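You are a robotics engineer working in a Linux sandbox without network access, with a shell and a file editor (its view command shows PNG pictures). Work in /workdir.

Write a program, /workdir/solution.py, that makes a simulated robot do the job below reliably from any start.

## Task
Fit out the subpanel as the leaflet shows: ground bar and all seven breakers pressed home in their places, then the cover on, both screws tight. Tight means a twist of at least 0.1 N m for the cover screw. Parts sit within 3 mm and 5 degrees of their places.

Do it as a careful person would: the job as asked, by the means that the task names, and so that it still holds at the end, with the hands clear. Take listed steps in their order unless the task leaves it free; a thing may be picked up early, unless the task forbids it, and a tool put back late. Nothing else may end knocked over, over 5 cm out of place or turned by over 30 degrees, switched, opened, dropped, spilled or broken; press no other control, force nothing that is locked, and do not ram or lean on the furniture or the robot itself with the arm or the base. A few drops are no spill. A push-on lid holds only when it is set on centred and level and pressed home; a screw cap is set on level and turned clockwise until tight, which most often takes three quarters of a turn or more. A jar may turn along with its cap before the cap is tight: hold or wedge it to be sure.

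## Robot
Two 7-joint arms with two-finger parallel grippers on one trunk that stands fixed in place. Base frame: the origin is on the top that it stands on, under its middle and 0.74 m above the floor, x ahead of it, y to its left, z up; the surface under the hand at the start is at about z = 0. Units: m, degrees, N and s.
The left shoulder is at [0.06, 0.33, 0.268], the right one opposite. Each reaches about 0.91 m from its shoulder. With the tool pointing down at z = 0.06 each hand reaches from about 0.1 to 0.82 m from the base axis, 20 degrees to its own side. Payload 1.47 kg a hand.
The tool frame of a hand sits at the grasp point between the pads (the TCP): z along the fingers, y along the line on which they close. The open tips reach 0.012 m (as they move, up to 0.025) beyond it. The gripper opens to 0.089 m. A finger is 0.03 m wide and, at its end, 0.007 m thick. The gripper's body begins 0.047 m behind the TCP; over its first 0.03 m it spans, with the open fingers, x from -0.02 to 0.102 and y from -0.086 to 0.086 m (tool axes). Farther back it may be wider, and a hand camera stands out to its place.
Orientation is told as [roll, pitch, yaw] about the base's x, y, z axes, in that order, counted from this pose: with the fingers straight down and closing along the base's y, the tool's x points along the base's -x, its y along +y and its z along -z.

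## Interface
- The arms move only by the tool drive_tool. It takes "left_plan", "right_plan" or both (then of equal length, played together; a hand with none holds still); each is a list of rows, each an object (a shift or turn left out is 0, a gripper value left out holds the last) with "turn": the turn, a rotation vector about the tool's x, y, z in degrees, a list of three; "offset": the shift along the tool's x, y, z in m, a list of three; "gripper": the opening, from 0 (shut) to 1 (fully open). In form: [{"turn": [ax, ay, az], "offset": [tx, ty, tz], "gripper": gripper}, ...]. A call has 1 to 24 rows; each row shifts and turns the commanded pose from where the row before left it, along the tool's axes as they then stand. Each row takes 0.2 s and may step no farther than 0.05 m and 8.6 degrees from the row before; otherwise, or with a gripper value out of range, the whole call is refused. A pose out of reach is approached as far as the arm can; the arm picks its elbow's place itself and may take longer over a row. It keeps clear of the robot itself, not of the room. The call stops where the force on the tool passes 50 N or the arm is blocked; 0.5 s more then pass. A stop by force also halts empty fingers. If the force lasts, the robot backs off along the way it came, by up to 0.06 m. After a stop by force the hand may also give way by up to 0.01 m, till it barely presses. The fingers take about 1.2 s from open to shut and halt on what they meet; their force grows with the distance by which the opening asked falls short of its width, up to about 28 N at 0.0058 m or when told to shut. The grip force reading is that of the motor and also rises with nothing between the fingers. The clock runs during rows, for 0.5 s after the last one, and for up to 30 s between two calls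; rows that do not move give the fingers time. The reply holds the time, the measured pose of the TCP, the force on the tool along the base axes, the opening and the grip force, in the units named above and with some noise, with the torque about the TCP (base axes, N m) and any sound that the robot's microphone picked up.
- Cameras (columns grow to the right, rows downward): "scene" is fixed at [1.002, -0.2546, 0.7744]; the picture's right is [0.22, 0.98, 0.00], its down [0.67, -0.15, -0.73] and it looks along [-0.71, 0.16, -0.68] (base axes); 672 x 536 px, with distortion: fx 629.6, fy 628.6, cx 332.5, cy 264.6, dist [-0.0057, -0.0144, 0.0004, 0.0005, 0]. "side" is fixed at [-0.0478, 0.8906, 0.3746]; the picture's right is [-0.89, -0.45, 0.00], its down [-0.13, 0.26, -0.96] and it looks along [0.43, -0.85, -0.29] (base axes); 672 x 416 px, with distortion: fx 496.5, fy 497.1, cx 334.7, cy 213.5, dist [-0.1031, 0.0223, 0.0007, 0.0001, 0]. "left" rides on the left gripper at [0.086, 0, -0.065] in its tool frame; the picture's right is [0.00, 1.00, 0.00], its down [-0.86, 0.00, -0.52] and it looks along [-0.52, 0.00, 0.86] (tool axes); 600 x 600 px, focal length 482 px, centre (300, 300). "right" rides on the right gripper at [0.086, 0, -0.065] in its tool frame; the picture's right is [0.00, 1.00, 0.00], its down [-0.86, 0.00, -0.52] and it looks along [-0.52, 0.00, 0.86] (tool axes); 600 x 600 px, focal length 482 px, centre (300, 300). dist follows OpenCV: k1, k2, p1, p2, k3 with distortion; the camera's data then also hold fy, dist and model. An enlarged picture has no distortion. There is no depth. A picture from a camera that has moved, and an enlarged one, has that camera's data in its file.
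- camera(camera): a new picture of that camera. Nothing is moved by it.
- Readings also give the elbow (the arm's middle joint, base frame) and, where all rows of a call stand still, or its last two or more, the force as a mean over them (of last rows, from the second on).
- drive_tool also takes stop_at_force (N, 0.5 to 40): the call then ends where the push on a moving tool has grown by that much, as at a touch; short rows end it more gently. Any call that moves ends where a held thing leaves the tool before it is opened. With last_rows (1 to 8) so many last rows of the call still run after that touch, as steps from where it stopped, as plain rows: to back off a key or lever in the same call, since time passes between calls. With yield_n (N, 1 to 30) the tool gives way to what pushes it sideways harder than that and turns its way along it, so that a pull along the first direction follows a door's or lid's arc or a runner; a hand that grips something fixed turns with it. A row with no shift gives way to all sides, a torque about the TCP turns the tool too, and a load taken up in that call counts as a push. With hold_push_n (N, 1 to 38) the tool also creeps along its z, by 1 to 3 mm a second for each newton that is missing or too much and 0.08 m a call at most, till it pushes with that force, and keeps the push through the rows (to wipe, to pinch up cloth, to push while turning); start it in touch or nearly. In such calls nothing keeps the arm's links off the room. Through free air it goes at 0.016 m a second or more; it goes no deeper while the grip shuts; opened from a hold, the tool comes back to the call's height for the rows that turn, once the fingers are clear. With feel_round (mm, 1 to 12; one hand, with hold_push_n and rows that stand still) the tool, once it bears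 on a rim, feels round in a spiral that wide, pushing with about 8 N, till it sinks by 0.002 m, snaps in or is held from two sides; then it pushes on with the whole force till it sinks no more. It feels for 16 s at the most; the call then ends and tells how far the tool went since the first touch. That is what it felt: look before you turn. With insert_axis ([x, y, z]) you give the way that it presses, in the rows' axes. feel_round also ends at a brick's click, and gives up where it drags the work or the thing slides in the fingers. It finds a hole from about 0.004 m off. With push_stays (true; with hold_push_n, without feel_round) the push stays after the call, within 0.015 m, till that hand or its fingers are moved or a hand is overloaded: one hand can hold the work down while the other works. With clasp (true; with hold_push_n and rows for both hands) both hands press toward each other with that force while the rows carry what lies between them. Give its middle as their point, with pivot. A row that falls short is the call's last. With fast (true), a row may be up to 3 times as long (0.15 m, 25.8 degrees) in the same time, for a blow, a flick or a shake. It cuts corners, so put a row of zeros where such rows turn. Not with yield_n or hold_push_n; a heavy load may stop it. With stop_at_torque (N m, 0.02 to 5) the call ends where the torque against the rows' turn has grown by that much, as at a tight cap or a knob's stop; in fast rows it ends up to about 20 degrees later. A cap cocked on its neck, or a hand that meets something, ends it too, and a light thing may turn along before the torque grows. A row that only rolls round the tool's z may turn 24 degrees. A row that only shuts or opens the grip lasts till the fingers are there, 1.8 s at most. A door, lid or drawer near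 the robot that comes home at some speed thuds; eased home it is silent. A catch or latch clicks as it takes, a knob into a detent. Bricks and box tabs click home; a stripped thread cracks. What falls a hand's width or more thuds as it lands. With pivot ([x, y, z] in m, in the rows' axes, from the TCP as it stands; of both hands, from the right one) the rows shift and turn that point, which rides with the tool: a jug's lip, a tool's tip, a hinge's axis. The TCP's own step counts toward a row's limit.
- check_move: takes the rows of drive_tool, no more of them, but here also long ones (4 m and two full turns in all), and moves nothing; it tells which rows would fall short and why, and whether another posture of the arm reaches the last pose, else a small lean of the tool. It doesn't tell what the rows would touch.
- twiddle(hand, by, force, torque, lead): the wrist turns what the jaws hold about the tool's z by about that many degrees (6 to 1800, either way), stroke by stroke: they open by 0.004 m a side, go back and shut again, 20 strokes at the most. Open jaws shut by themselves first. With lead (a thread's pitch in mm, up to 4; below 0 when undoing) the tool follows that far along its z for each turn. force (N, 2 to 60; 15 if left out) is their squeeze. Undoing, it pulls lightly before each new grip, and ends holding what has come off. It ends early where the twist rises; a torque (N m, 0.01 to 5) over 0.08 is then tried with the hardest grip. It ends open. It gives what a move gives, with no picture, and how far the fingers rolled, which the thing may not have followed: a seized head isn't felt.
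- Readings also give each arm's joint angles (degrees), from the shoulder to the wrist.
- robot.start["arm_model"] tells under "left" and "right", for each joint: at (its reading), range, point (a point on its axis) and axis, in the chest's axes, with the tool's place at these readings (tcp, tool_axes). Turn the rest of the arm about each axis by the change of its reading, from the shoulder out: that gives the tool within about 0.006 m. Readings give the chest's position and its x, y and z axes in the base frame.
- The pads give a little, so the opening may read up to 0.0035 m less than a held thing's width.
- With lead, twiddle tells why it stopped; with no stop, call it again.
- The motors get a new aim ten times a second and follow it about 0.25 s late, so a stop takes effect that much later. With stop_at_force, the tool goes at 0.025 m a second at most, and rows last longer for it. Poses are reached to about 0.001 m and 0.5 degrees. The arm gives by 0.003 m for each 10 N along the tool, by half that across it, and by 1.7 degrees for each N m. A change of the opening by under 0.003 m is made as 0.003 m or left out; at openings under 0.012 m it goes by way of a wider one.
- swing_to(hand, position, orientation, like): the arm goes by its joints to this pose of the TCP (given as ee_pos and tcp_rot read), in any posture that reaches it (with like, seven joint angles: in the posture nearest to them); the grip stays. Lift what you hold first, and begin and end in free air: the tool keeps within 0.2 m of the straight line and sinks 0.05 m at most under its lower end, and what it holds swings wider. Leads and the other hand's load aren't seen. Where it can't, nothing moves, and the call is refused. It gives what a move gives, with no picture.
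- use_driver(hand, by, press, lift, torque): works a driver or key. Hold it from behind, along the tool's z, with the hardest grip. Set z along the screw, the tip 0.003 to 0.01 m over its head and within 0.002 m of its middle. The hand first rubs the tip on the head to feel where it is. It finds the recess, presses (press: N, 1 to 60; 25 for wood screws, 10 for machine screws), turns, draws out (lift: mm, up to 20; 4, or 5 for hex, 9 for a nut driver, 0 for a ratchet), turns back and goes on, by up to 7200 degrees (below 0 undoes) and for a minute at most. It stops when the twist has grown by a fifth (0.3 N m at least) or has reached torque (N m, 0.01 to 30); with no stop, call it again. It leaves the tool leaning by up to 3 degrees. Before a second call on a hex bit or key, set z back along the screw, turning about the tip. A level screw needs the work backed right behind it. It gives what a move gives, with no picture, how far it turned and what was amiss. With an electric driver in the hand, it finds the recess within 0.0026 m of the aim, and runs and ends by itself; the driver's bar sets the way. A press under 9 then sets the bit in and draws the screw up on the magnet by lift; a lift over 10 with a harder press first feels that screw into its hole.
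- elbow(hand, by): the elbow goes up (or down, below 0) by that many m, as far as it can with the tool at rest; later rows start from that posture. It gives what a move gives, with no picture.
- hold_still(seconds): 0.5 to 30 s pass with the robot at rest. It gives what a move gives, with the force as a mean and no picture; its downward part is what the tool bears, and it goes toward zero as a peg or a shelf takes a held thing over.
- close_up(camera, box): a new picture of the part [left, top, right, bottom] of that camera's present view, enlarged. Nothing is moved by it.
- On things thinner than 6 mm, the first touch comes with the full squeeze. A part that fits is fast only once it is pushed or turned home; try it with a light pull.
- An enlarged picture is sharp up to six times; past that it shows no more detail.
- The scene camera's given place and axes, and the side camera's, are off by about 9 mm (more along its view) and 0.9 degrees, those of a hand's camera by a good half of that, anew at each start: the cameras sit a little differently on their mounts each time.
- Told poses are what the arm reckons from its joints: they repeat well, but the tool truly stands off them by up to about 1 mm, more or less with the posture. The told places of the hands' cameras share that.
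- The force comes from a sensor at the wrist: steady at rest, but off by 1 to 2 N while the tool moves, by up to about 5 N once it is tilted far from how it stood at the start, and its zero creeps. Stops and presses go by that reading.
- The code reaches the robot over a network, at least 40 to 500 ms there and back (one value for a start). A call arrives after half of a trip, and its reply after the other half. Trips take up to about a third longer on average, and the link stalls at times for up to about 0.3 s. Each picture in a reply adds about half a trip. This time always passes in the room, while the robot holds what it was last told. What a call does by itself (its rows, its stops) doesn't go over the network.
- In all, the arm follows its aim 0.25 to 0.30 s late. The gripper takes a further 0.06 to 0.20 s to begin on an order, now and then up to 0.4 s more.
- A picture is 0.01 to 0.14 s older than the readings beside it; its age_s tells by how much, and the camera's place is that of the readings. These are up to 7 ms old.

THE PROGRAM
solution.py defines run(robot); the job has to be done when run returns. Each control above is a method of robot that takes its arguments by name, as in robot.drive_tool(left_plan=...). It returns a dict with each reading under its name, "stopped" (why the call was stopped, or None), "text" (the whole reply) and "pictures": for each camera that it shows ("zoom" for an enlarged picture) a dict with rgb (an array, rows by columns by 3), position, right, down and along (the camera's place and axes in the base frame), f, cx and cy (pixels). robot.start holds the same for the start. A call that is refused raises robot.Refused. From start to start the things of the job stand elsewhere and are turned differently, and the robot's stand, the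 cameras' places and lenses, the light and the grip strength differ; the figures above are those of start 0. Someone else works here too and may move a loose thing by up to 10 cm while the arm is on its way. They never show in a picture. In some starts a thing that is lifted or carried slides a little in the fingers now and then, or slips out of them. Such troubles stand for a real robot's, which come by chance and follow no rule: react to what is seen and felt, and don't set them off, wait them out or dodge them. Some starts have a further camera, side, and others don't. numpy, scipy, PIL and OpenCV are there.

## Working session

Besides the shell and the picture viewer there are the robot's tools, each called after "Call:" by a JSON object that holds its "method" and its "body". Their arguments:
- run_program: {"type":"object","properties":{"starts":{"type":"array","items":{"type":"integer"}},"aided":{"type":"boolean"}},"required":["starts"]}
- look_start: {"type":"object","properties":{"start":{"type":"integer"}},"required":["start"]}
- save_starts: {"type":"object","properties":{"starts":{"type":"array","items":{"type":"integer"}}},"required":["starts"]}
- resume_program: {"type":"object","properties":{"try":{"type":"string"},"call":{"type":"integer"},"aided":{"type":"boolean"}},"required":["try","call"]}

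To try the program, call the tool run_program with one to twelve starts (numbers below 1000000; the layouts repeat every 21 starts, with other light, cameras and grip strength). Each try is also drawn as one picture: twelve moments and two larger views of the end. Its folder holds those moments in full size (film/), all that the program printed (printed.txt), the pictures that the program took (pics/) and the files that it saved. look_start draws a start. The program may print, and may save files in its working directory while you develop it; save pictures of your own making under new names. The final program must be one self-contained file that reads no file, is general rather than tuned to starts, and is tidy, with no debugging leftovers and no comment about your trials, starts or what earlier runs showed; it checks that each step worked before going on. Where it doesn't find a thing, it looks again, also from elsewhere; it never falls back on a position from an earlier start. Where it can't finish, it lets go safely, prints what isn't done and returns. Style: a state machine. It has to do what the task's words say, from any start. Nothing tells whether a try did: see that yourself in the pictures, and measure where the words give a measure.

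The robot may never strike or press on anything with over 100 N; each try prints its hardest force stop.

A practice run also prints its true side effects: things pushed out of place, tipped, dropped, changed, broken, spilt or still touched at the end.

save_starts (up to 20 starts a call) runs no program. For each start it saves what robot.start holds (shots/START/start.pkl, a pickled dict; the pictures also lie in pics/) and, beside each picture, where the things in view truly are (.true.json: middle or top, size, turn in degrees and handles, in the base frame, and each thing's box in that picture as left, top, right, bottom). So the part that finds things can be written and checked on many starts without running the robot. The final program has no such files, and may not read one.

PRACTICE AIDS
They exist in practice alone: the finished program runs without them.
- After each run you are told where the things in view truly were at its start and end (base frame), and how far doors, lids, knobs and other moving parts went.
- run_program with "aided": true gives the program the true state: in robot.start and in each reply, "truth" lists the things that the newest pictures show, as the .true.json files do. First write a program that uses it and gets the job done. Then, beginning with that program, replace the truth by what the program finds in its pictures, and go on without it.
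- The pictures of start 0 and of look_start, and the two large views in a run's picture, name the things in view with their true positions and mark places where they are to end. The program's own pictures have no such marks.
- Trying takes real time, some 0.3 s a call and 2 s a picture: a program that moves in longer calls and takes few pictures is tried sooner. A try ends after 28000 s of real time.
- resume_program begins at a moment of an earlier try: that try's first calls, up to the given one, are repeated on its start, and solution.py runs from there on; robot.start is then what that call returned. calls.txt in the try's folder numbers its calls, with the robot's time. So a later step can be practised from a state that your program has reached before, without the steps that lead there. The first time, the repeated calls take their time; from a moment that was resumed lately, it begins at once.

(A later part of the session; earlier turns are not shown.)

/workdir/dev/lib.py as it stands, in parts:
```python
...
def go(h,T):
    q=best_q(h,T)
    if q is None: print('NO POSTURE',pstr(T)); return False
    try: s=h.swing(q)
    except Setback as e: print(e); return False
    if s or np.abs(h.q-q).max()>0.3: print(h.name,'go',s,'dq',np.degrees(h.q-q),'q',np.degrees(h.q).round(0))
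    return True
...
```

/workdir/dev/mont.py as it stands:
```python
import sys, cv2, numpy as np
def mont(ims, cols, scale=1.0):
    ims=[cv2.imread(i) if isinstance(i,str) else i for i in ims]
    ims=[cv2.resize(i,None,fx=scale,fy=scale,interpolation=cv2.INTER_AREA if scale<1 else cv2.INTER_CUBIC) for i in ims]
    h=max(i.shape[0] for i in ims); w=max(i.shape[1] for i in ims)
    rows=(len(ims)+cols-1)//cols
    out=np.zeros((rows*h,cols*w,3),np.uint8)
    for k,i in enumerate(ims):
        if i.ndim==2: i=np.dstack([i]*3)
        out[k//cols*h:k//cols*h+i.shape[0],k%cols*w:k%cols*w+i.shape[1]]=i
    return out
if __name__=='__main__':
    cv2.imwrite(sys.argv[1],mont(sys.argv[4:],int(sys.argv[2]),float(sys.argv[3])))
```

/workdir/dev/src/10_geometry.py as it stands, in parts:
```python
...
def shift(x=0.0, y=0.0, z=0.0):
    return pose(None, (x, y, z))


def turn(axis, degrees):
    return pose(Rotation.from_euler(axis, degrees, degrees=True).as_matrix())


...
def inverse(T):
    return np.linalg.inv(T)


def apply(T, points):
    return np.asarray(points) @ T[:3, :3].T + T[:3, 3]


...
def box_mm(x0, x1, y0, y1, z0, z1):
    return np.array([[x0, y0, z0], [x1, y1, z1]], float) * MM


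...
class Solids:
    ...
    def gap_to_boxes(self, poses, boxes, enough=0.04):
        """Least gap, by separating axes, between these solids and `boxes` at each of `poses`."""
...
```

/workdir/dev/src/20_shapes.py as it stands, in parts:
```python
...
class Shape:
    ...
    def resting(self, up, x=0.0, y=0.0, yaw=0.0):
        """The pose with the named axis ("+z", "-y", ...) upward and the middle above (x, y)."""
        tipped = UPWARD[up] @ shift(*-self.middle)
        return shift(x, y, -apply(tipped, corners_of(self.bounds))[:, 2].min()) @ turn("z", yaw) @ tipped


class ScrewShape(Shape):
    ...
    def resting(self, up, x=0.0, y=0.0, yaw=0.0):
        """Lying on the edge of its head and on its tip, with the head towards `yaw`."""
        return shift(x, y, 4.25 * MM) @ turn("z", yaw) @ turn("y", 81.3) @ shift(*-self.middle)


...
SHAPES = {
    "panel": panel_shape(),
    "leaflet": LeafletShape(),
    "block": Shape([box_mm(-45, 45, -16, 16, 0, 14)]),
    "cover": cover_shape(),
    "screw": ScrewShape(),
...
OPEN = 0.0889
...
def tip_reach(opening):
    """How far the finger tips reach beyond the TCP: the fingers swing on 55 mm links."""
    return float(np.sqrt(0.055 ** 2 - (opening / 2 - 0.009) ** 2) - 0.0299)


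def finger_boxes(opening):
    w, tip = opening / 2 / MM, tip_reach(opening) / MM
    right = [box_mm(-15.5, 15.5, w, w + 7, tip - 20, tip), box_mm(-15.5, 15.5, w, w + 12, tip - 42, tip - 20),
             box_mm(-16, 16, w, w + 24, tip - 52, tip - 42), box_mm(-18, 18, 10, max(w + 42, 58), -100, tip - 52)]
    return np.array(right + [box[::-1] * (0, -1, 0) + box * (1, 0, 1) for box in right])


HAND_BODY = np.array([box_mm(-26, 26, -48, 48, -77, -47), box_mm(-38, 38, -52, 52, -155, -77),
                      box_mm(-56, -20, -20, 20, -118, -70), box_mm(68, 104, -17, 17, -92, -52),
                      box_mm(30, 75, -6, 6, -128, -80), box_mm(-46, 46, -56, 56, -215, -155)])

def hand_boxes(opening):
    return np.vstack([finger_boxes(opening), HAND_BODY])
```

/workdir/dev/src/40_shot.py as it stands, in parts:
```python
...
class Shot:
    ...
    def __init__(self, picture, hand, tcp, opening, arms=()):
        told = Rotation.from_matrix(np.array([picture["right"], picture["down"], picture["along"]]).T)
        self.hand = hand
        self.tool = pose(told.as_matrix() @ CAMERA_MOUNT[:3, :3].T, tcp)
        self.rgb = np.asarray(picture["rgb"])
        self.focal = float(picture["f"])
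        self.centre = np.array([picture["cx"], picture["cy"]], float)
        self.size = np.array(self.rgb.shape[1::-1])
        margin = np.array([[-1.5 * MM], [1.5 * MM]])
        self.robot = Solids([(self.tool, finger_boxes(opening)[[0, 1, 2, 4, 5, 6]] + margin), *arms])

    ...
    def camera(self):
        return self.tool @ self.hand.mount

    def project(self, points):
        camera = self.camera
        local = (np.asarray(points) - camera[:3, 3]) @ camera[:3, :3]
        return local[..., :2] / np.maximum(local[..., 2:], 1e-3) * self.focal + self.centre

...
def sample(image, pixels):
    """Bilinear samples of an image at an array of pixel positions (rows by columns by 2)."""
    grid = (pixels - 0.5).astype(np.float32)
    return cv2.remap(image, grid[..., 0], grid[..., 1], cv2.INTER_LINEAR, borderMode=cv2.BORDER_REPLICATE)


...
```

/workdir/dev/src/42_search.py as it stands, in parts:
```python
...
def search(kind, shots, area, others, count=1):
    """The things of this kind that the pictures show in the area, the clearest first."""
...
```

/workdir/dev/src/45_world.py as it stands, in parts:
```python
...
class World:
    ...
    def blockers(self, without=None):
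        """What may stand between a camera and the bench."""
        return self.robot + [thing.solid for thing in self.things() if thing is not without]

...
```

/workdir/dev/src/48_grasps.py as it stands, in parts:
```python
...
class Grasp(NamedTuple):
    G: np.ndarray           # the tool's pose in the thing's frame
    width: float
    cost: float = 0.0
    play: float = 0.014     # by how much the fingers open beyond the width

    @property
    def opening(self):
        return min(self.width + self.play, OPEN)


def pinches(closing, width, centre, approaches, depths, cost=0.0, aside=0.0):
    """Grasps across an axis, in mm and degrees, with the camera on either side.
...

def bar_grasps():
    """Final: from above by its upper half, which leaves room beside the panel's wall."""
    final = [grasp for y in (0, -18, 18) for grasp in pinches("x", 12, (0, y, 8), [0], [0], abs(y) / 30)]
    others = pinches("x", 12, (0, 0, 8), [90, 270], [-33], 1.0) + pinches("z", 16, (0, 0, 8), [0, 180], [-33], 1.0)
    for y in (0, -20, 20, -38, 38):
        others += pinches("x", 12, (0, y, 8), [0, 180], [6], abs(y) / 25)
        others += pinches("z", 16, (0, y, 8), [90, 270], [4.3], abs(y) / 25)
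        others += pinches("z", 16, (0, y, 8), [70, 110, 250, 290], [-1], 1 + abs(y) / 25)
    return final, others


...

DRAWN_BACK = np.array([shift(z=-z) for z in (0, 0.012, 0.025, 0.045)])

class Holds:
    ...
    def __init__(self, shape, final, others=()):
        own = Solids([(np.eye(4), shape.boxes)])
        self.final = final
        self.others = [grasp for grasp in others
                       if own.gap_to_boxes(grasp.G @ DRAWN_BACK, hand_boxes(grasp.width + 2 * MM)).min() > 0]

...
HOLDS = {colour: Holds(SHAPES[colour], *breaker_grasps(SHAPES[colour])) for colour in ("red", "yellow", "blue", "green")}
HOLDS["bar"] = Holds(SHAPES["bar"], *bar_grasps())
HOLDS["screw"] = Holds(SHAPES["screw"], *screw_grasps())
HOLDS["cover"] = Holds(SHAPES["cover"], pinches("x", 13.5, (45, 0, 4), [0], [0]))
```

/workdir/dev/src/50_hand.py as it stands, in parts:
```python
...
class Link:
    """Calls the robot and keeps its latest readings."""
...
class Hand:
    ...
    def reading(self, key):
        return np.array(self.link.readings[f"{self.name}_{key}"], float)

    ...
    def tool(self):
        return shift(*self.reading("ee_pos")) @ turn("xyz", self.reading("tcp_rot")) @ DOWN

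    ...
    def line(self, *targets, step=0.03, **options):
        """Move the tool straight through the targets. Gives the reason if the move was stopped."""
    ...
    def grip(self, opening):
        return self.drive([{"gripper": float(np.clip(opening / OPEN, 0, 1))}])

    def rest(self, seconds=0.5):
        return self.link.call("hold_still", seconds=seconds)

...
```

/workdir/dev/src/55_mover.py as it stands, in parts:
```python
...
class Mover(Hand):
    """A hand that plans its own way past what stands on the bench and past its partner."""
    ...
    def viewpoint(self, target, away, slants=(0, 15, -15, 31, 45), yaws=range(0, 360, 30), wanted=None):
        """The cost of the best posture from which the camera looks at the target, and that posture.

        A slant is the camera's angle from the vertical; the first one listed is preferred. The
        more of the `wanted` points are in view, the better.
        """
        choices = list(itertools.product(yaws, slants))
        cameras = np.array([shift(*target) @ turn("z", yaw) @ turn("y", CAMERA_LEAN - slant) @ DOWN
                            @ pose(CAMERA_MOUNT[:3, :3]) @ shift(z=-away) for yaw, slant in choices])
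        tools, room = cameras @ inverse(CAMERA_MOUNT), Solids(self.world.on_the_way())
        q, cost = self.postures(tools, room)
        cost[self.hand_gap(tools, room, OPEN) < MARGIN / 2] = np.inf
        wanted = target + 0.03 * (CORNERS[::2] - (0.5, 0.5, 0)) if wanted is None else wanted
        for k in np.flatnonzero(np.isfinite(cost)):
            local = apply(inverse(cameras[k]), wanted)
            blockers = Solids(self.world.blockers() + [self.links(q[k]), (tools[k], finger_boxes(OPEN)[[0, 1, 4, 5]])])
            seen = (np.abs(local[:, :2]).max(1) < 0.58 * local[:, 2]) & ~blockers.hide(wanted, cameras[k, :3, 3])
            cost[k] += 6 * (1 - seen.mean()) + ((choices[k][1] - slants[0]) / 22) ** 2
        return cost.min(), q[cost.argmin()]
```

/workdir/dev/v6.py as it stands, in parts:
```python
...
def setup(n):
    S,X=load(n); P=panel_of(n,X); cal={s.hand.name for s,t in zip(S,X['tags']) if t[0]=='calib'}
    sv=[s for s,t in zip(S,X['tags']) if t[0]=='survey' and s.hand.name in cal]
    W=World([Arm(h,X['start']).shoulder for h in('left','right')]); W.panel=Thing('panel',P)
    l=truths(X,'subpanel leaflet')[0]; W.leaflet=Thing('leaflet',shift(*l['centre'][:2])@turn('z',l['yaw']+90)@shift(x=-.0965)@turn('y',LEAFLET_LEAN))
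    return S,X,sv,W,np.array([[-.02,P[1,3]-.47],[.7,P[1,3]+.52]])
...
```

Call:
{"method": "run_program", "body": {"starts": [0]}}

```text
start 0: the program ran to its end; ended at 127 s after 73 calls; force stops 0; side effects: none; picture: runs/017_start0/film.png
truly, at the start (base frame, m): steel cover middle [0.38, -0.362, 0.011], turned -92.0 degrees; red double breaker middle [0.446, 0.112, 0.027], turned -174.0 degrees; yellow breaker middle [0.346, 0.17, 0.013], turned -94.0 degrees; yellow breaker middle [0.121, 0.165, 0.013], turned 101.0 degrees; blue breaker middle [0.097, -0.103, 0.013], turned 48.0 degrees; green breaker middle [0.222, 0.183, 0.013], turned -159.0 degrees; yellow breaker middle [0.221, 0.288, 0.035], turned -74.0 degrees; blue breaker middle [0.213, 0.381, 0.013], turned -139.0 degrees; ground bar middle [0.342, 0.304, 0.006], turned 69.0 degrees; cover screw middle [0.475, 0.036, 0.004], turned -5.0 degrees; cover screw middle [0.261, 0.107, 0.004], turned 39.0 degrees; subpanel leaflet middle [0.6, -0.035, 0.133], turned -91.0 degrees; subpanel screwdriver middle [0.215, -0.126, 0.015], turned -76.0 degrees; screw block middle [0.208, 0.068, 0.007], turned -90.0 degrees
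truly, at the end (base frame, m): steel cover middle [0.38, -0.362, 0.011], turned -92.0 degrees; red double breaker middle [0.446, 0.112, 0.027], turned -174.0 degrees; yellow breaker middle [0.346, 0.17, 0.013], turned -94.0 degrees; yellow breaker middle [0.121, 0.165, 0.013], turned 101.0 degrees; blue breaker middle [0.097, -0.103, 0.013], turned 48.0 degrees; green breaker middle [0.222, 0.183, 0.013], turned -159.0 degrees; yellow breaker middle [0.221, 0.288, 0.035], turned -74.0 degrees; blue breaker middle [0.213, 0.381, 0.013], turned -139.0 degrees; ground bar middle [0.342, 0.304, 0.006], turned 69.0 degrees; cover screw middle [0.475, 0.036, 0.004], turned -5.0 degrees; cover screw middle [0.261, 0.107, 0.004], turned 39.0 degrees; screw block middle [0.208, 0.068, 0.007], turned -90.0 degrees; subpanel screwdriver middle [0.215, -0.126, 0.015], turned -76.0 degrees; subpanel leaflet middle [0.6, -0.035, 0.133], turned -91.0 degrees
opening 0.0118
3 thick 3.4 F [-0.1 -2.   0.1] True
10 thick 13.3 F [ 0.4 -2.   0.4] True
16 thick 14.0 F [ 0.4 -1.2  0.2] True
20 thick 13.9 F [ 0.3 -1.8  0.3] True
26 thick 13.7 F [ 0.1 -1.2  0.3] True
32 thick 13.7 F [ 0.4 -1.5  0.5] True
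40 thick 13.7 F [ 0.3 -1.4  0.3] True
46 thick 19.7 F [ 0.6 -0.7  0.8] True
50 thick 23.1 F [-0.6 -1.   2.5] True
54 thick 27.9 F [ 0.5 -0.6  0.8] True
1.0
```

```bash
cd /workdir; python -c "
import cv2,numpy as np
d='runs/017_start0/'
ims=[cv2.imread(d+f'g{o}.png')[150:750,150:750] for o in ('89','35','05')]
cv2.imwrite('v/a.png',np.hstack(ims))"
```

```text
(no output)
```

View /workdir/v/a.png

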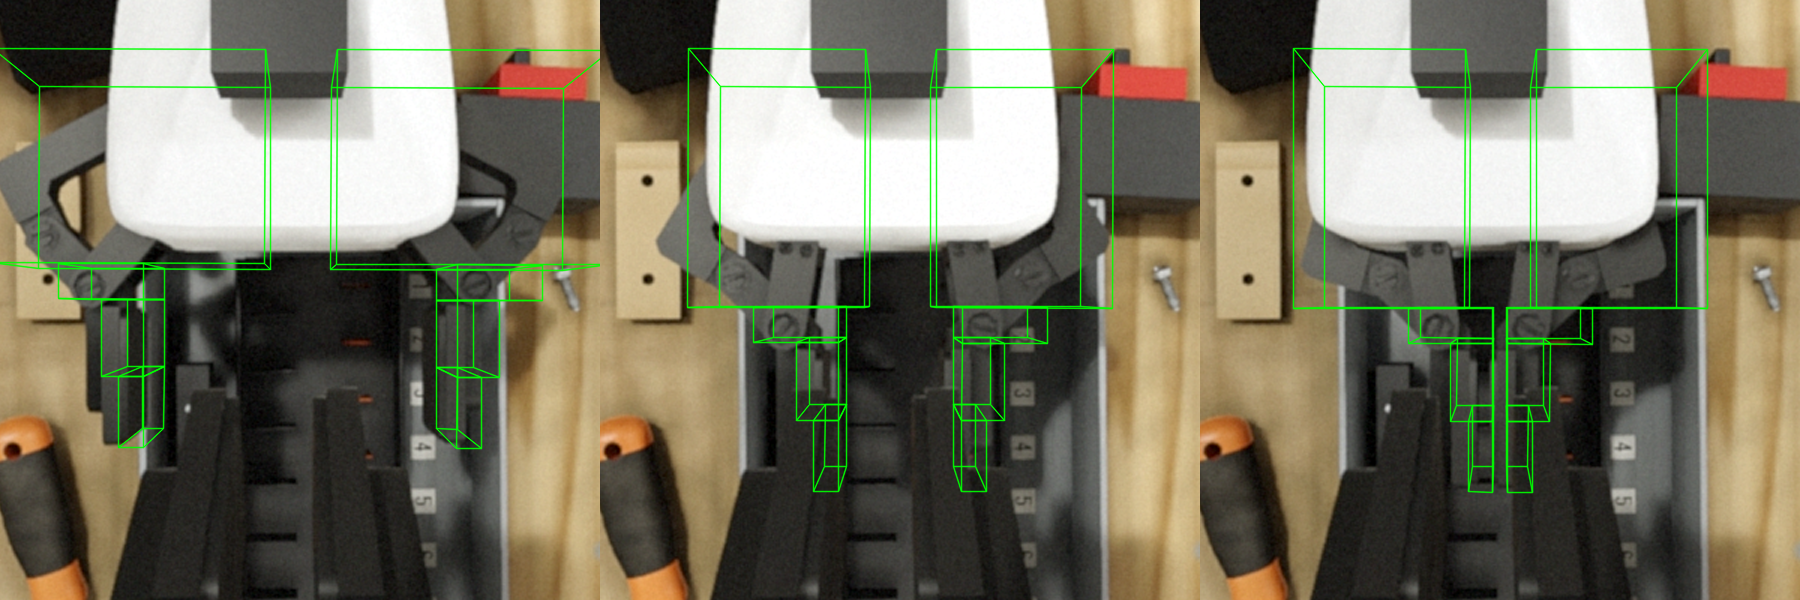

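```bash
cd /workdir/dev; cat > t_finger.py <<'E'
import sys; sys.path.insert(0,'/workdir/dev')
from lib import *
def run(robot):
    link=Link(robot); L=Mover(link,'left'); R=Mover(link,'right')
    wall=.345-.079
    R.grip(.012); w=R.opening; print('opening',w)
    def at(x,ztip,yaw,y=-.06): return shift(x,y,ztip+tip_reach(w))@turn('z',yaw)@DOWN
    go(R,at(wall+.03,.15,180))
    # rim height
    R.line(at(wall,.064,180)); R.rest(); R.line(at(wall,.05,180),step=.0005,stop_at_force=2); R.rest(); print('rim',(R.tool[2,3]-tip_reach(w))/MM,R.reading('wrist_force'))
    R.line(at(wall,.07,180),at(wall+.02,.07,180))
    for yaw,ds,half in ((180,(2,6,15),0),(90,(1.5,3,5,7,8.5,10,12,16),w/2)):
        R.line(at(wall+.025,.07,yaw))
        for d in ds:
            z=.058-d*MM; x0=wall+.022
            R.line(at(x0,z,yaw)); R.rest()
            s=R.line(at(wall,z,yaw),step=.0005,stop_at_force=2); R.rest()
            T=R.tool; print(yaw,d,'thick',round((T[0,3]-wall-half)/MM,1),'F',R.reading('wrist_force'),bool(s),round((T[2,3]-tip_reach(w))/MM,1))
            R.line(at(x0,z,yaw))
    R.line(at(wall+.025,.15,90))
E
cp t_finger.py ../solution.py
```

```text
(no output)
```

Call:
{"method": "run_program", "body": {"starts": [0]}}

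```text
start 0: the program ran to its end; ended at 105 s after 65 calls; force stops 0; side effects: none; picture: runs/018_start0/film.png
truly, at the start (base frame, m): steel cover middle [0.38, -0.362, 0.011], turned -92.0 degrees; red double breaker middle [0.446, 0.112, 0.027], turned -174.0 degrees; yellow breaker middle [0.346, 0.17, 0.013], turned -94.0 degrees; yellow breaker middle [0.121, 0.165, 0.013], turned 101.0 degrees; blue breaker middle [0.097, -0.103, 0.013], turned 48.0 degrees; green breaker middle [0.222, 0.183, 0.013], turned -159.0 degrees; yellow breaker middle [0.221, 0.288, 0.035], turned -74.0 degrees; blue breaker middle [0.213, 0.381, 0.013], turned -139.0 degrees; ground bar middle [0.342, 0.304, 0.006], turned 69.0 degrees; cover screw middle [0.475, 0.036, 0.004], turned -5.0 degrees; cover screw middle [0.261, 0.107, 0.004], turned 39.0 degrees; subpanel leaflet middle [0.6, -0.035, 0.133], turned -91.0 degrees; subpanel screwdriver middle [0.215, -0.126, 0.015], turned -76.0 degrees; screw block middle [0.208, 0.068, 0.007], turned -90.0 degrees
truly, at the end (base frame, m): steel cover middle [0.38, -0.362, 0.011], turned -92.0 degrees; red double breaker middle [0.446, 0.112, 0.027], turned -174.0 degrees; yellow breaker middle [0.346, 0.17, 0.013], turned -94.0 degrees; yellow breaker middle [0.121, 0.165, 0.013], turned 101.0 degrees; blue breaker middle [0.097, -0.103, 0.013], turned 48.0 degrees; green breaker middle [0.222, 0.183, 0.013], turned -159.0 degrees; yellow breaker middle [0.221, 0.288, 0.035], turned -74.0 degrees; blue breaker middle [0.213, 0.381, 0.013], turned -139.0 degrees; ground bar middle [0.342, 0.304, 0.006], turned 69.0 degrees; cover screw middle [0.475, 0.036, 0.004], turned -5.0 degrees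; cover screw middle [0.261, 0.107, 0.004], turned 39.0 degrees; subpanel screwdriver middle [0.215, -0.126, 0.015], turned -76.0 degrees; screw block middle [0.208, 0.068, 0.007], turned -90.0 degrees; subpanel leaflet middle [0.6, -0.035, 0.133], turned -91.0 degrees
opening 0.0118
rim 57.98743313229658 [ 0.  -0.3  0.2]
180 2 thick 14.8 F [ 0.2 -0.1  0.1] True 55.9
180 6 thick 14.9 F [ 0.3 -0.1  0.2] True 52.0
180 15 thick 15.1 F [0.6 0.2 0.1] True 43.1
90 1.5 thick 5.8 F [ 0.9 -0.2  1.1] True 57.9
90 3 thick 7.2 F [ 1.  -0.1  0. ] True 53.7
90 5 thick 7.1 F [ 1.5 -0.4  0.1] True 53.6
90 7 thick 7.5 F [ 0.8 -0.1  0.6] True 51.0
90 8.5 thick 13.7 F [1.5 0.  0.1] True 49.6
90 10 thick 13.7 F [ 1.3  0.2 -0.1] True 47.5
90 12 thick 13.9 F [1.4 0.2 0.4] True 46.2
90 16 thick 13.9 F [ 1.3 -0.1  0.2] True 42.0
```

```bash
cd /workdir; ls runs/007_start14/pics runs/008_start3/pics | head -80 | tr '\n' ' '; ls runs/004_start0/pics | wc -l; cat dev/t_bar_cover.py | head -40
```

```text
runs/007_start14/pics: 000_left.json 000_left.png 000_right.json 000_right.png 000_scene.json 000_scene.png 000_side.json 000_side.png 004_right.json 004_right.png 006_right.json 006_right.png 009_right.json 009_right.png 011_right.json 011_right.png 014_right.json 014_right.png 018_left.json 018_left.png 020_left.json 020_left.png 022_left.json 022_left.png 025_left.json 025_left.png 027_left.json 027_left.png 059_left.json 059_left.png 060_left.json 060_left.png 061_zoom.json 061_zoom.png  runs/008_start3/pics: 000_left.json 000_left.png 000_right.json 000_right.png 000_scene.json 000_scene.png 000_side.json 000_side.png 004_right.json 004_right.png 006_right.json 006_right.png 009_right.json 009_right.png 011_right.json 011_right.png 014_right.json 014_right.png 018_left.json 018_left.png 020_left.json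 020_left.png 022_left.json 022_left.png 025_left.json 025_left.png 027_left.json 027_left.png 030_left.json 030_left.png 032_left.json 032_left.png 034_zoom.json 034_zoom.png 043_left.json 043_left.png 048_left.json 048_left.png 051_left.json 051_left.png 054_left.json 054_left.png 056_left.json 138
import sys; sys.path.insert(0,'/workdir/dev')
from lib import *
def run(robot):
    try: main(robot)
    finally: save_shots()
def main(robot):
    link=Link(robot); L=Hand(link,'left'); R=Hand(link,'right')
    go(L,shift(.3,.5,.3)@turn('z',180)@DOWN)
    PR=calib_views(R,shift(.345,-.06,0),0)
    go(R,shift(.3,-.45,.3)@turn('z',180)@DOWN)
    P=calib_views(L,shift(.345,-.06,0),0)
    bar=SHAPES['bar']; blue=SHAPES['yellow']
    go(L,view_pose((.465,.163,0),.25,180)); s=L.look()
    RB=best_fit(blue,[blue.resting(u,.465,.163,-168+a) for u in('+y','-y') for a in(0,90,180,270)],[s])
    go(L,view_pose((.503,.28,0),.22,180)); s=L.look()
    B=best_fit(bar,[bar.resting('+x',.503,.28,115+a) for a in(0,90)],[s])
    side=heading(B[:3,2]); go(L,view_pose((.503,.28,0),.2,side if abs(side)>90 else side+180,35)); s=L.look((.503,.28,0),.14)
    def dark(T):
        pts=apply(T,[(0,.04,0),(0,-.04,0)]); return sample(s.soft,s.project(pts)[None]).mean()
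    B2=B@shift(z=.016)@turn('x',180); print('dark',dark(B),dark(B2))
    vis=[T for T in(B,B2) if apply(inverse(T),s.camera[:3,3])[2]<0][0]
    ref=sample(s.soft,s.project(apply(vis,[(0,.02,0),(0,-.02,0)]))[None]).mean(); print('ref',ref,dark(vis))
    B=vis if dark(vis)<0.75*ref else (B2 if vis is B else B)
    if B[2,0]<0: B=B@turn('z',180)
    print('bar',pstr(B))
    # grasp across H from above, near an end
    opts=[]
    for e in(1,-1):
        for f in(1,-1):
            G=pose(np.array([np.cross((0,0,f),(-1,0,0)),(0,0,f),(-1,0,0)]).T,(-.006+.0015+tip_reach(.016),e*(.055+.0155-.02),.008))
            for a in range(4):
                top=apply(RB,(0,0,.0225)); top[2]=.025; yaw=heading(RB[:3,0])+90*a
                U=shift(*top)@turn('z',yaw)@shift(0,e*((.037 if a%2 else .0375)+.026-.055),0)
                U=U@shift(x=-.006)@turn('y',-22)@shift(x=.006)
                q1,q2=best_q(L,raised(B@G,.06)),best_q(L,raised(U@G,.05))
                if q1 is None or q2 is None: continue
                obst=Solids([(P,[box_mm(-82,82,-135,135,0,58)]),(RB,blue.boxes),(shift(.467,.086,0),[box_mm(-42,42,-42,42,0,55)]),(shift(.333,.343,0),[box_mm(-45,45,-45,45,0,25)]),(np.eye(4),[box_mm(0,700,-500,500,-50,0),box_mm(-10,130,260,400,0,300),box_mm(540,700,-270,150,0,260)])])
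                gap=obst.gap_to_boxes((U@G)[None],hand_boxes(.028)).min()
                opts.append((np.abs(q1-q2).sum()*.1+L.arm.strain(np.array([q1,q2])).sum()+100*max(0,.003-gap)*10,gap,G,U))
    c,gap,G,U=min(opts,key=lambda o:o[0]); print('opt',c,gap,pstr(U))
```

```bash
cd /workdir; python -c "
import cv2,numpy as np,glob
ims=[cv2.resize(cv2.imread(f),(800,800)) for f in ('runs/008_start3/pics/034_zoom.png','runs/007_start14/pics/061_zoom.png')]
cv2.imwrite('v/a.png',(255*(np.hstack(ims)/255.)**.7).astype(np.uint8))"; ls runs/004_start0/pics | grep zoom.png | tr '\n' ' '
```

```text
001_zoom.png 002_zoom.png 006_zoom.png 010_zoom.png 013_zoom.png 017_zoom.png 020_zoom.png 024_zoom.png 027_zoom.png 031_zoom.png 034_zoom.png 038_zoom.png 041_zoom.png 045_zoom.png 048_zoom.png 052_zoom.png 055_zoom.png 060_zoom.png 065_zoom.png 068_zoom.png 072_zoom.png 075_zoom.png 079_zoom.png 082_zoom.png 086_zoom.png 089_zoom.png 093_zoom.png 096_zoom.png 100_zoom.png 103_zoom.png 117_zoom.png 118_zoom.png 
```

View /workdir/v/a.png

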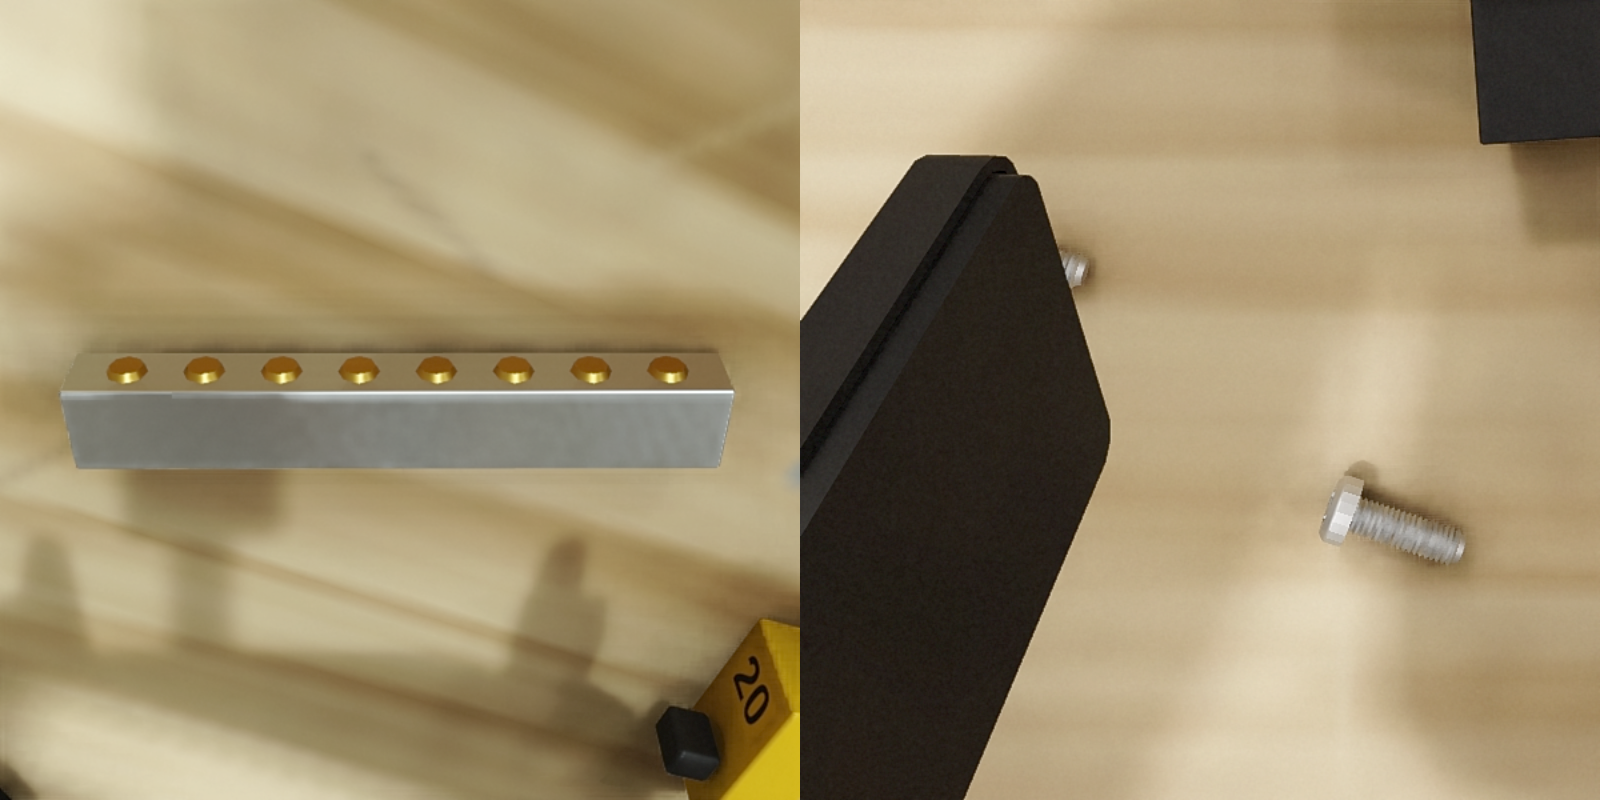

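```bash
cd /workdir/dev; cat > d4.py <<'E'
from fake import *
out=[]
for n in range(21):
    S,X,sv,W,area=setup(n)
    for s,(tag,tg) in zip(S,X['tags']):
        if tag=='ground bar':
            f=search('bar',[s],np.array(tg[:2])+[[-.04],[.04]],W.blockers())
            if f:
                T=f[0].T; e=apply(inverse(T),s.camera[:3,3]); out.append((e[2]/np.linalg.norm(e),n,s,T))
out.sort(key=lambda o:o[0]); ims=[]
for c,n,s,T in out[:4]:
    print(n,c)
    g=np.stack(np.meshgrid(np.arange(-60,60,.1),np.arange(-10,10,.1)),-1)
    P=apply(T,np.dstack([g[...,1],g[...,0],0*g[...,0]])*MM)
    im=sample(s.rgb[:,:,::-1].copy(),s.project(P)); im=(255*(im/255.)**.7).astype(np.uint8)
    for y in range(-60,60,5): cv2.line(im,((y+60)*10,0),((y+60)*10,12),(0,0,255))
    ims.append(im)
cv2.imwrite('../v/a.png',np.vstack(ims))
E
python d4.py
```

```text
14 -0.00996931711015407
20 -0.0008470348841354497
4 0.01315550152133573
11 0.013575225430870752
```

View /workdir/v/a.png

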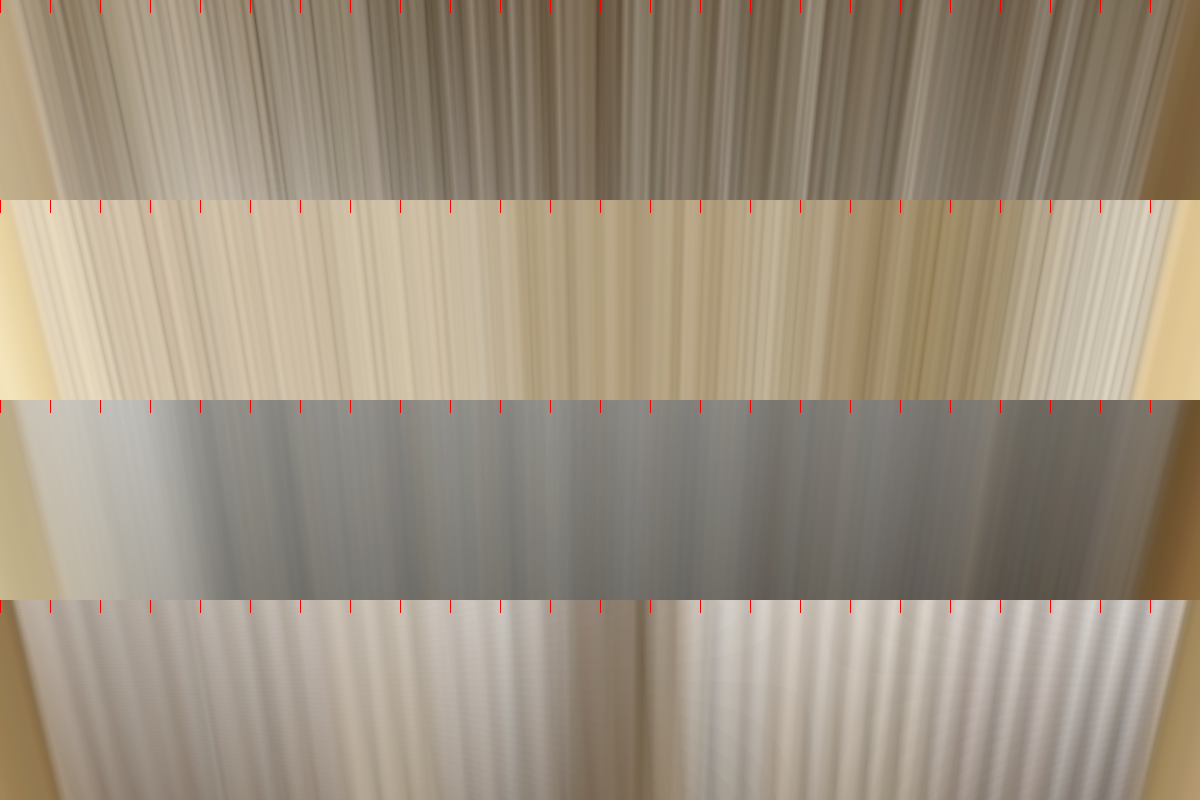

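```bash
cd /workdir/dev
python - <<'E'
import re
def sub(f,a,b):
    s=open(f).read(); assert a in s,(f,a); open(f,'w').write(s.replace(a,b))
s=open('src/20_shapes.py').read()
i=s.index('def finger_boxes'); j=s.index('HAND_BODY')
s=s[:i]+'''def finger_boxes(opening):
    """Pairs of boxes, from the tips back to the knuckles."""
    w, tip = opening / 2 / MM, tip_reach(opening) / MM
    right = [box_mm(-15, 15, w, w + 7, tip - 7.5, tip), box_mm(-15, 15, w, w + 14, tip - 42, tip - 7.5),
             box_mm(-16, 16, w, w + 23, tip - 50, tip - 42), box_mm(-16, 16, w - 5, w + 33, tip - 58, tip - 50),
             box_mm(-17, 17, 10, w + 45, -95, tip - 58)]
    return np.array([side for box in right for side in (box, box[::-1] * (0, -1, 0) + box * (1, 0, 1))])


'''+s[j:]
open('src/20_shapes.py','w').write(s)
sub('src/40_shot.py','finger_boxes(opening)[[0, 1, 2, 4, 5, 6]]','finger_boxes(opening)[:6]')
sub('src/55_mover.py','finger_boxes(OPEN)[[0, 1, 4, 5]]','finger_boxes(OPEN)[:4]')
sub('g2.py','[[0,4]]','[:2]')
s=open('src/48_grasps.py').read()
i=s.index('def bar_grasps'); j=s.index('DRAWN_BACK')
s=s[:i]+'''def low_pinches(lying, place, yaws, width, cost, slack=0.004):
    """Grasps for a tight spot: the lowest corners of the leaning fingers take a lying thing at `place` (mm)."""
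    grasps = []
    for yaw, (lean, aside), way in itertools.product(yaws, ((0, 15), (15, 6), (30, 2.5), (44, 0)), (0, 180)):
        T = (shift(place[0] * MM, place[1] * MM, 1.2 * MM) @ turn("z", yaw) @ shift(x=aside * MM) @ turn("y", lean)
             @ shift(x=-15 * MM, z=tip_reach(width * MM)) @ turn("z", way) @ DOWN)
        grasps.append(Grasp(inverse(lying) @ T, width * MM, cost, slack=slack))
    return grasps


def bar_grasps(shape):
    """Final: by its top alone, since the fingers are too thick to follow it down beside the panel's wall."""
    final = pinches("x", 12, (0, 0, 12), [0], [0])
    others = pinches("x", 12, (0, 0, 8), [90, 270], [-33], 1.0) + pinches("z", 16, (0, 0, 8), [0, 180], [-33], 1.0)
    for y in (0, -20, 20, -38, 38):
        others += pinches("x", 12, (0, y, 8), [0, 180], [6], abs(y) / 25)
        others += pinches("z", 16, (0, y, 8), [90, 270], [4.3], abs(y) / 25)
    for (up, width), end in itertools.product((("+z", 12), ("-z", 12), ("+x", 16), ("-x", 16)), (-1, 1)):
        others += low_pinches(shape.resting(up), (0, 47 * end), [90 * end], width, 3.0)
    return final, others


def screw_grasps(shape):
    """It is picked by the head with the shank standing out, taken by the shank, then by the head from behind."""
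    final = [grasp for axis in "xy" for grasp in pinches(axis, 10.5, (0, 0, 19.5), [0], [0])]
    others = pinches("y", 5.2, (0, 0, 10), [180], [0])
    for lean in (0, 10, 20):
        others += pinches("y", 10.5, (0, 0, 22), [-81.3 - lean], [4.5, 3.6, 2.7], lean / 20, -10.5)
    lying = shape.resting("+z")
    for askew in (0, -25, 25):
        others += low_pinches(lying, (10, 0), (askew, 180 + askew), 10.5 + abs(askew) / 8, 1 + abs(askew) / 20, 0.011)
        others += low_pinches(lying, (0, 0), (askew + 90, askew + 270), 24, 1.5 + abs(askew) / 10, 0.021)
    return final, others


'''+s[j:]
s=s.replace('''    play: float = 0.014     # by how much the fingers open beyond the width
''','''    play: float = 0.014     # by how much the fingers open beyond the width
    slack: float = 0.004    # by how much a good hold may differ from the width
''')
s=s.replace('*bar_grasps()','*bar_grasps(SHAPES["bar"])').replace('*screw_grasps()','*screw_grasps(SHAPES["screw"])')
s=s.replace('''                       if own.gap_to_boxes(grasp.G @ DRAWN_BACK, hand_boxes(grasp.width + 2 * MM)).min() > 0]''','''                       if own.gap_to_boxes(grasp.G @ DRAWN_BACK, hand_boxes(grasp.width + 10 * MM)).min() > 0]''')
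open('src/48_grasps.py','w').write(s)
E
python - <<'E'
from lib import *
import time
for k,h in HOLDS.items():
    t=time.time(); print(k,len(h.final),len(h.others),len(h.vices),round(time.time()-t,1))
E
(python g2.py 0 1 2 3 4 5 6 7 8 9 10 > /tmp/a.txt &  python g2.py 11 12 13 14 15 16 17 18 19 20 > /tmp/b.txt; wait); cat /tmp/a.txt /tmp/b.txt
```

```text
red 2 200 86 0.2
yellow 2 200 88 0.2
blue 2 200 88 0.2
green 2 200 88 0.2
bar 2 112 70 0.1
screw 4 116 2 0.2
cover 2 0 0 0.0
 0 ba:2.3r16 re:1.8r74 ye:0.5r40 ye:1.2r74 bl:1.4l74 gr:1.2r74 ye:1.4r74 bl:3.1r74 co:0.2r14 sc:9.2r24(0.26,0.11 q2=14) sc:10.2l24(0.48,0.04 q2=18) 32.1
 1 ba:0.2l12 re:1.2l74 ye:1.2l74 ye:1.2l74 bl:1.2l74 gr:4.3l60 ye:1.3l74 bl:1.4l74 co:0.3r14 sc:4.2l10 sc:5.8l10(0.30,0.06 q2=-2) 32.8
 2 ba:2.1l16 re:2.1l74 ye:2.2l74 ye:2.2l74 bl:2.1l74 gr:2.7l74 ye:2.2l74 bl:4.6l74 co:0.2l14 sc:2.2l10 sc:9.9l24(0.14,0.44 q2=-12) 24.4
 3 ba:2.2l16 re:3.3r74 ye:1.2r74 ye:1.2r74 bl:1.9l74 gr:1.2r74 ye:1.7r74 bl:5.3r74(0.12,0.01 q2=13) co:1.6r14 sc:2.2r10 sc:inf(0.02,0.08 q2=0) 32.7
 4 ba:2.2l16 re:2.1l74 ye:2.1l74 ye:2.2l74 bl:0.1l40 gr:6.4l45(0.48,0.48 q2=15) ye:2.2l74 bl:2.2l74 co:0.3l14 sc:2.1l10 sc:2.2l10 23.3
 5 ba:4.1l16 re:2.1l74 ye:0.1l40 ye:2.1l74 bl:2.1l74 gr:2.2l74 ye:2.2l74 bl:4.1l74 co:0.7l14 sc:2.1l10 sc:10.0l24(0.28,0.28 q2=-20) 22.5
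 6 ba:2.2l16 re:2.2l74 ye:2.1l74 ye:3.8l74 bl:2.1l74 gr:2.1l74 ye:4.5l45 bl:2.2l74 co:0.3l14 sc:2.2l10 sc:2.2l10 24.7
 7 ba:2.4l16 re:1.2r74 ye:1.2r74 ye:1.3l74 bl:1.2r74 gr:4.2l45 ye:1.9r74 bl:4.8r45 co:0.3l14 sc:2.3l10 sc:9.8l10(0.12,0.02 q2=27) 33.4
 8 ba:14.5l16(0.45,0.43 q2=36) re:2.2l74 ye:2.1l74 ye:2.1l74 bl:2.1l74 gr:4.5l74 ye:2.3l74 bl:2.1l74 co:0.2l14 sc:2.3l10 sc:5.2l10(0.40,0.52 q2=1) 25.5
 9 ba:2.2l16 re:2.1l74 ye:2.2l74 ye:2.2l74 bl:2.1l74 gr:2.2l74 ye:3.1l74 bl:4.7l74 co:0.3l14 sc:9.9l24(0.14,0.21 q2=-10) sc:11.4l24(0.45,0.45 q2=4) 25.6
10 ba:2.4r16 re:1.3l74 ye:1.6r74 ye:2.4r74 bl:1.2l74 gr:3.9r74 ye:3.6r74 bl:1.3l74 co:0.3r14 sc:2.2r10 sc:2.3l10 35.2
11 ba:2.8l16 re:1.3l74 ye:1.2l74 ye:1.4r74 bl:1.2r74 gr:5.0r60 ye:1.7r74 bl:3.3l60 co:infl14(0.28,-0.37 q2=82) sc:2.3r10 sc:3.0l10 33.2
12 ba:3.0l12 re:1.3r74 ye:1.2l74 ye:1.8r74 bl:1.2r74 gr:1.3r74 ye:3.0r74 bl:2.2l74 co:infl14(0.27,-0.35 q2=79) sc:2.8r10 sc:4.0r10 32.8
13 ba:2.8l16 re:1.2l74 ye:2.6r74 ye:3.5r74 bl:1.3r74 gr:1.3r74 ye:4.3l74 bl:1.3l74 co:0.3l14 sc:10.2r10(0.10,0.04 q2=17) sc:inf(0.24,0.07 q2=0) 28.8
14 ba:2.9r16 re:1.2l74 ye:1.6r74 ye:3.4l60 bl:1.2r74 gr:1.3l74 ye:3.4l60 bl:4.1r74 co:0.2r14 sc:2.2r10 sc:2.2r10 32.8
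15 ba:2.1l16 re:5.8l45(0.64,0.80 q2=66) ye:2.1l74 ye:2.2l74 bl:2.2l74 gr:2.2l74 ye:2.2l74 bl:5.8l45(0.11,0.46 q2=-18) co:1.3l14 sc:2.2l10 sc:5.0l10(0.44,0.49 q2=17) 24.4
16 ba:2.2l16 re:3.7l74 ye:1.3l74 ye:1.5l74 bl:1.1l74 gr:1.6l74 ye:2.1l74 bl:3.3l74 co:0.2l14 sc:10.2l24(0.41,0.33 q2=-8) sc:10.9r10(0.14,0.24 q2=23) 32.4
17 ba:2.2l16 re:2.1l74 ye:2.1l74 ye:2.1l74 bl:2.1l74 gr:2.1l74 ye:2.2l74 bl:2.3l74 co:0.2l14 sc:2.7l10 sc:12.4l24(0.24,0.61 q2=-40) 23.9
18 ba:5.2l16(0.32,0.61 q2=4) re:2.2l74 ye:2.1l74 ye:2.2l74 bl:2.1l74 gr:2.2l74 ye:2.2l74 bl:3.1l74 co:1.5l14 sc:2.1l10 sc:3.8l10 25.7
19 ba:2.2l16 re:1.2l74 ye:1.2l74 ye:2.2r74 bl:1.2l74 gr:4.7l74 ye:3.3l60 bl:1.3l74 co:0.2l14 sc:2.2l10 sc:4.1l10 34.9
20 ba:2.2l16 re:1.3l74 ye:1.2l74 ye:1.2l74 bl:1.8l74 gr:1.2l74 ye:1.3l74 bl:2.4l74 co:0.3l14 sc:3.8l10 sc:4.4l10 35.2
```

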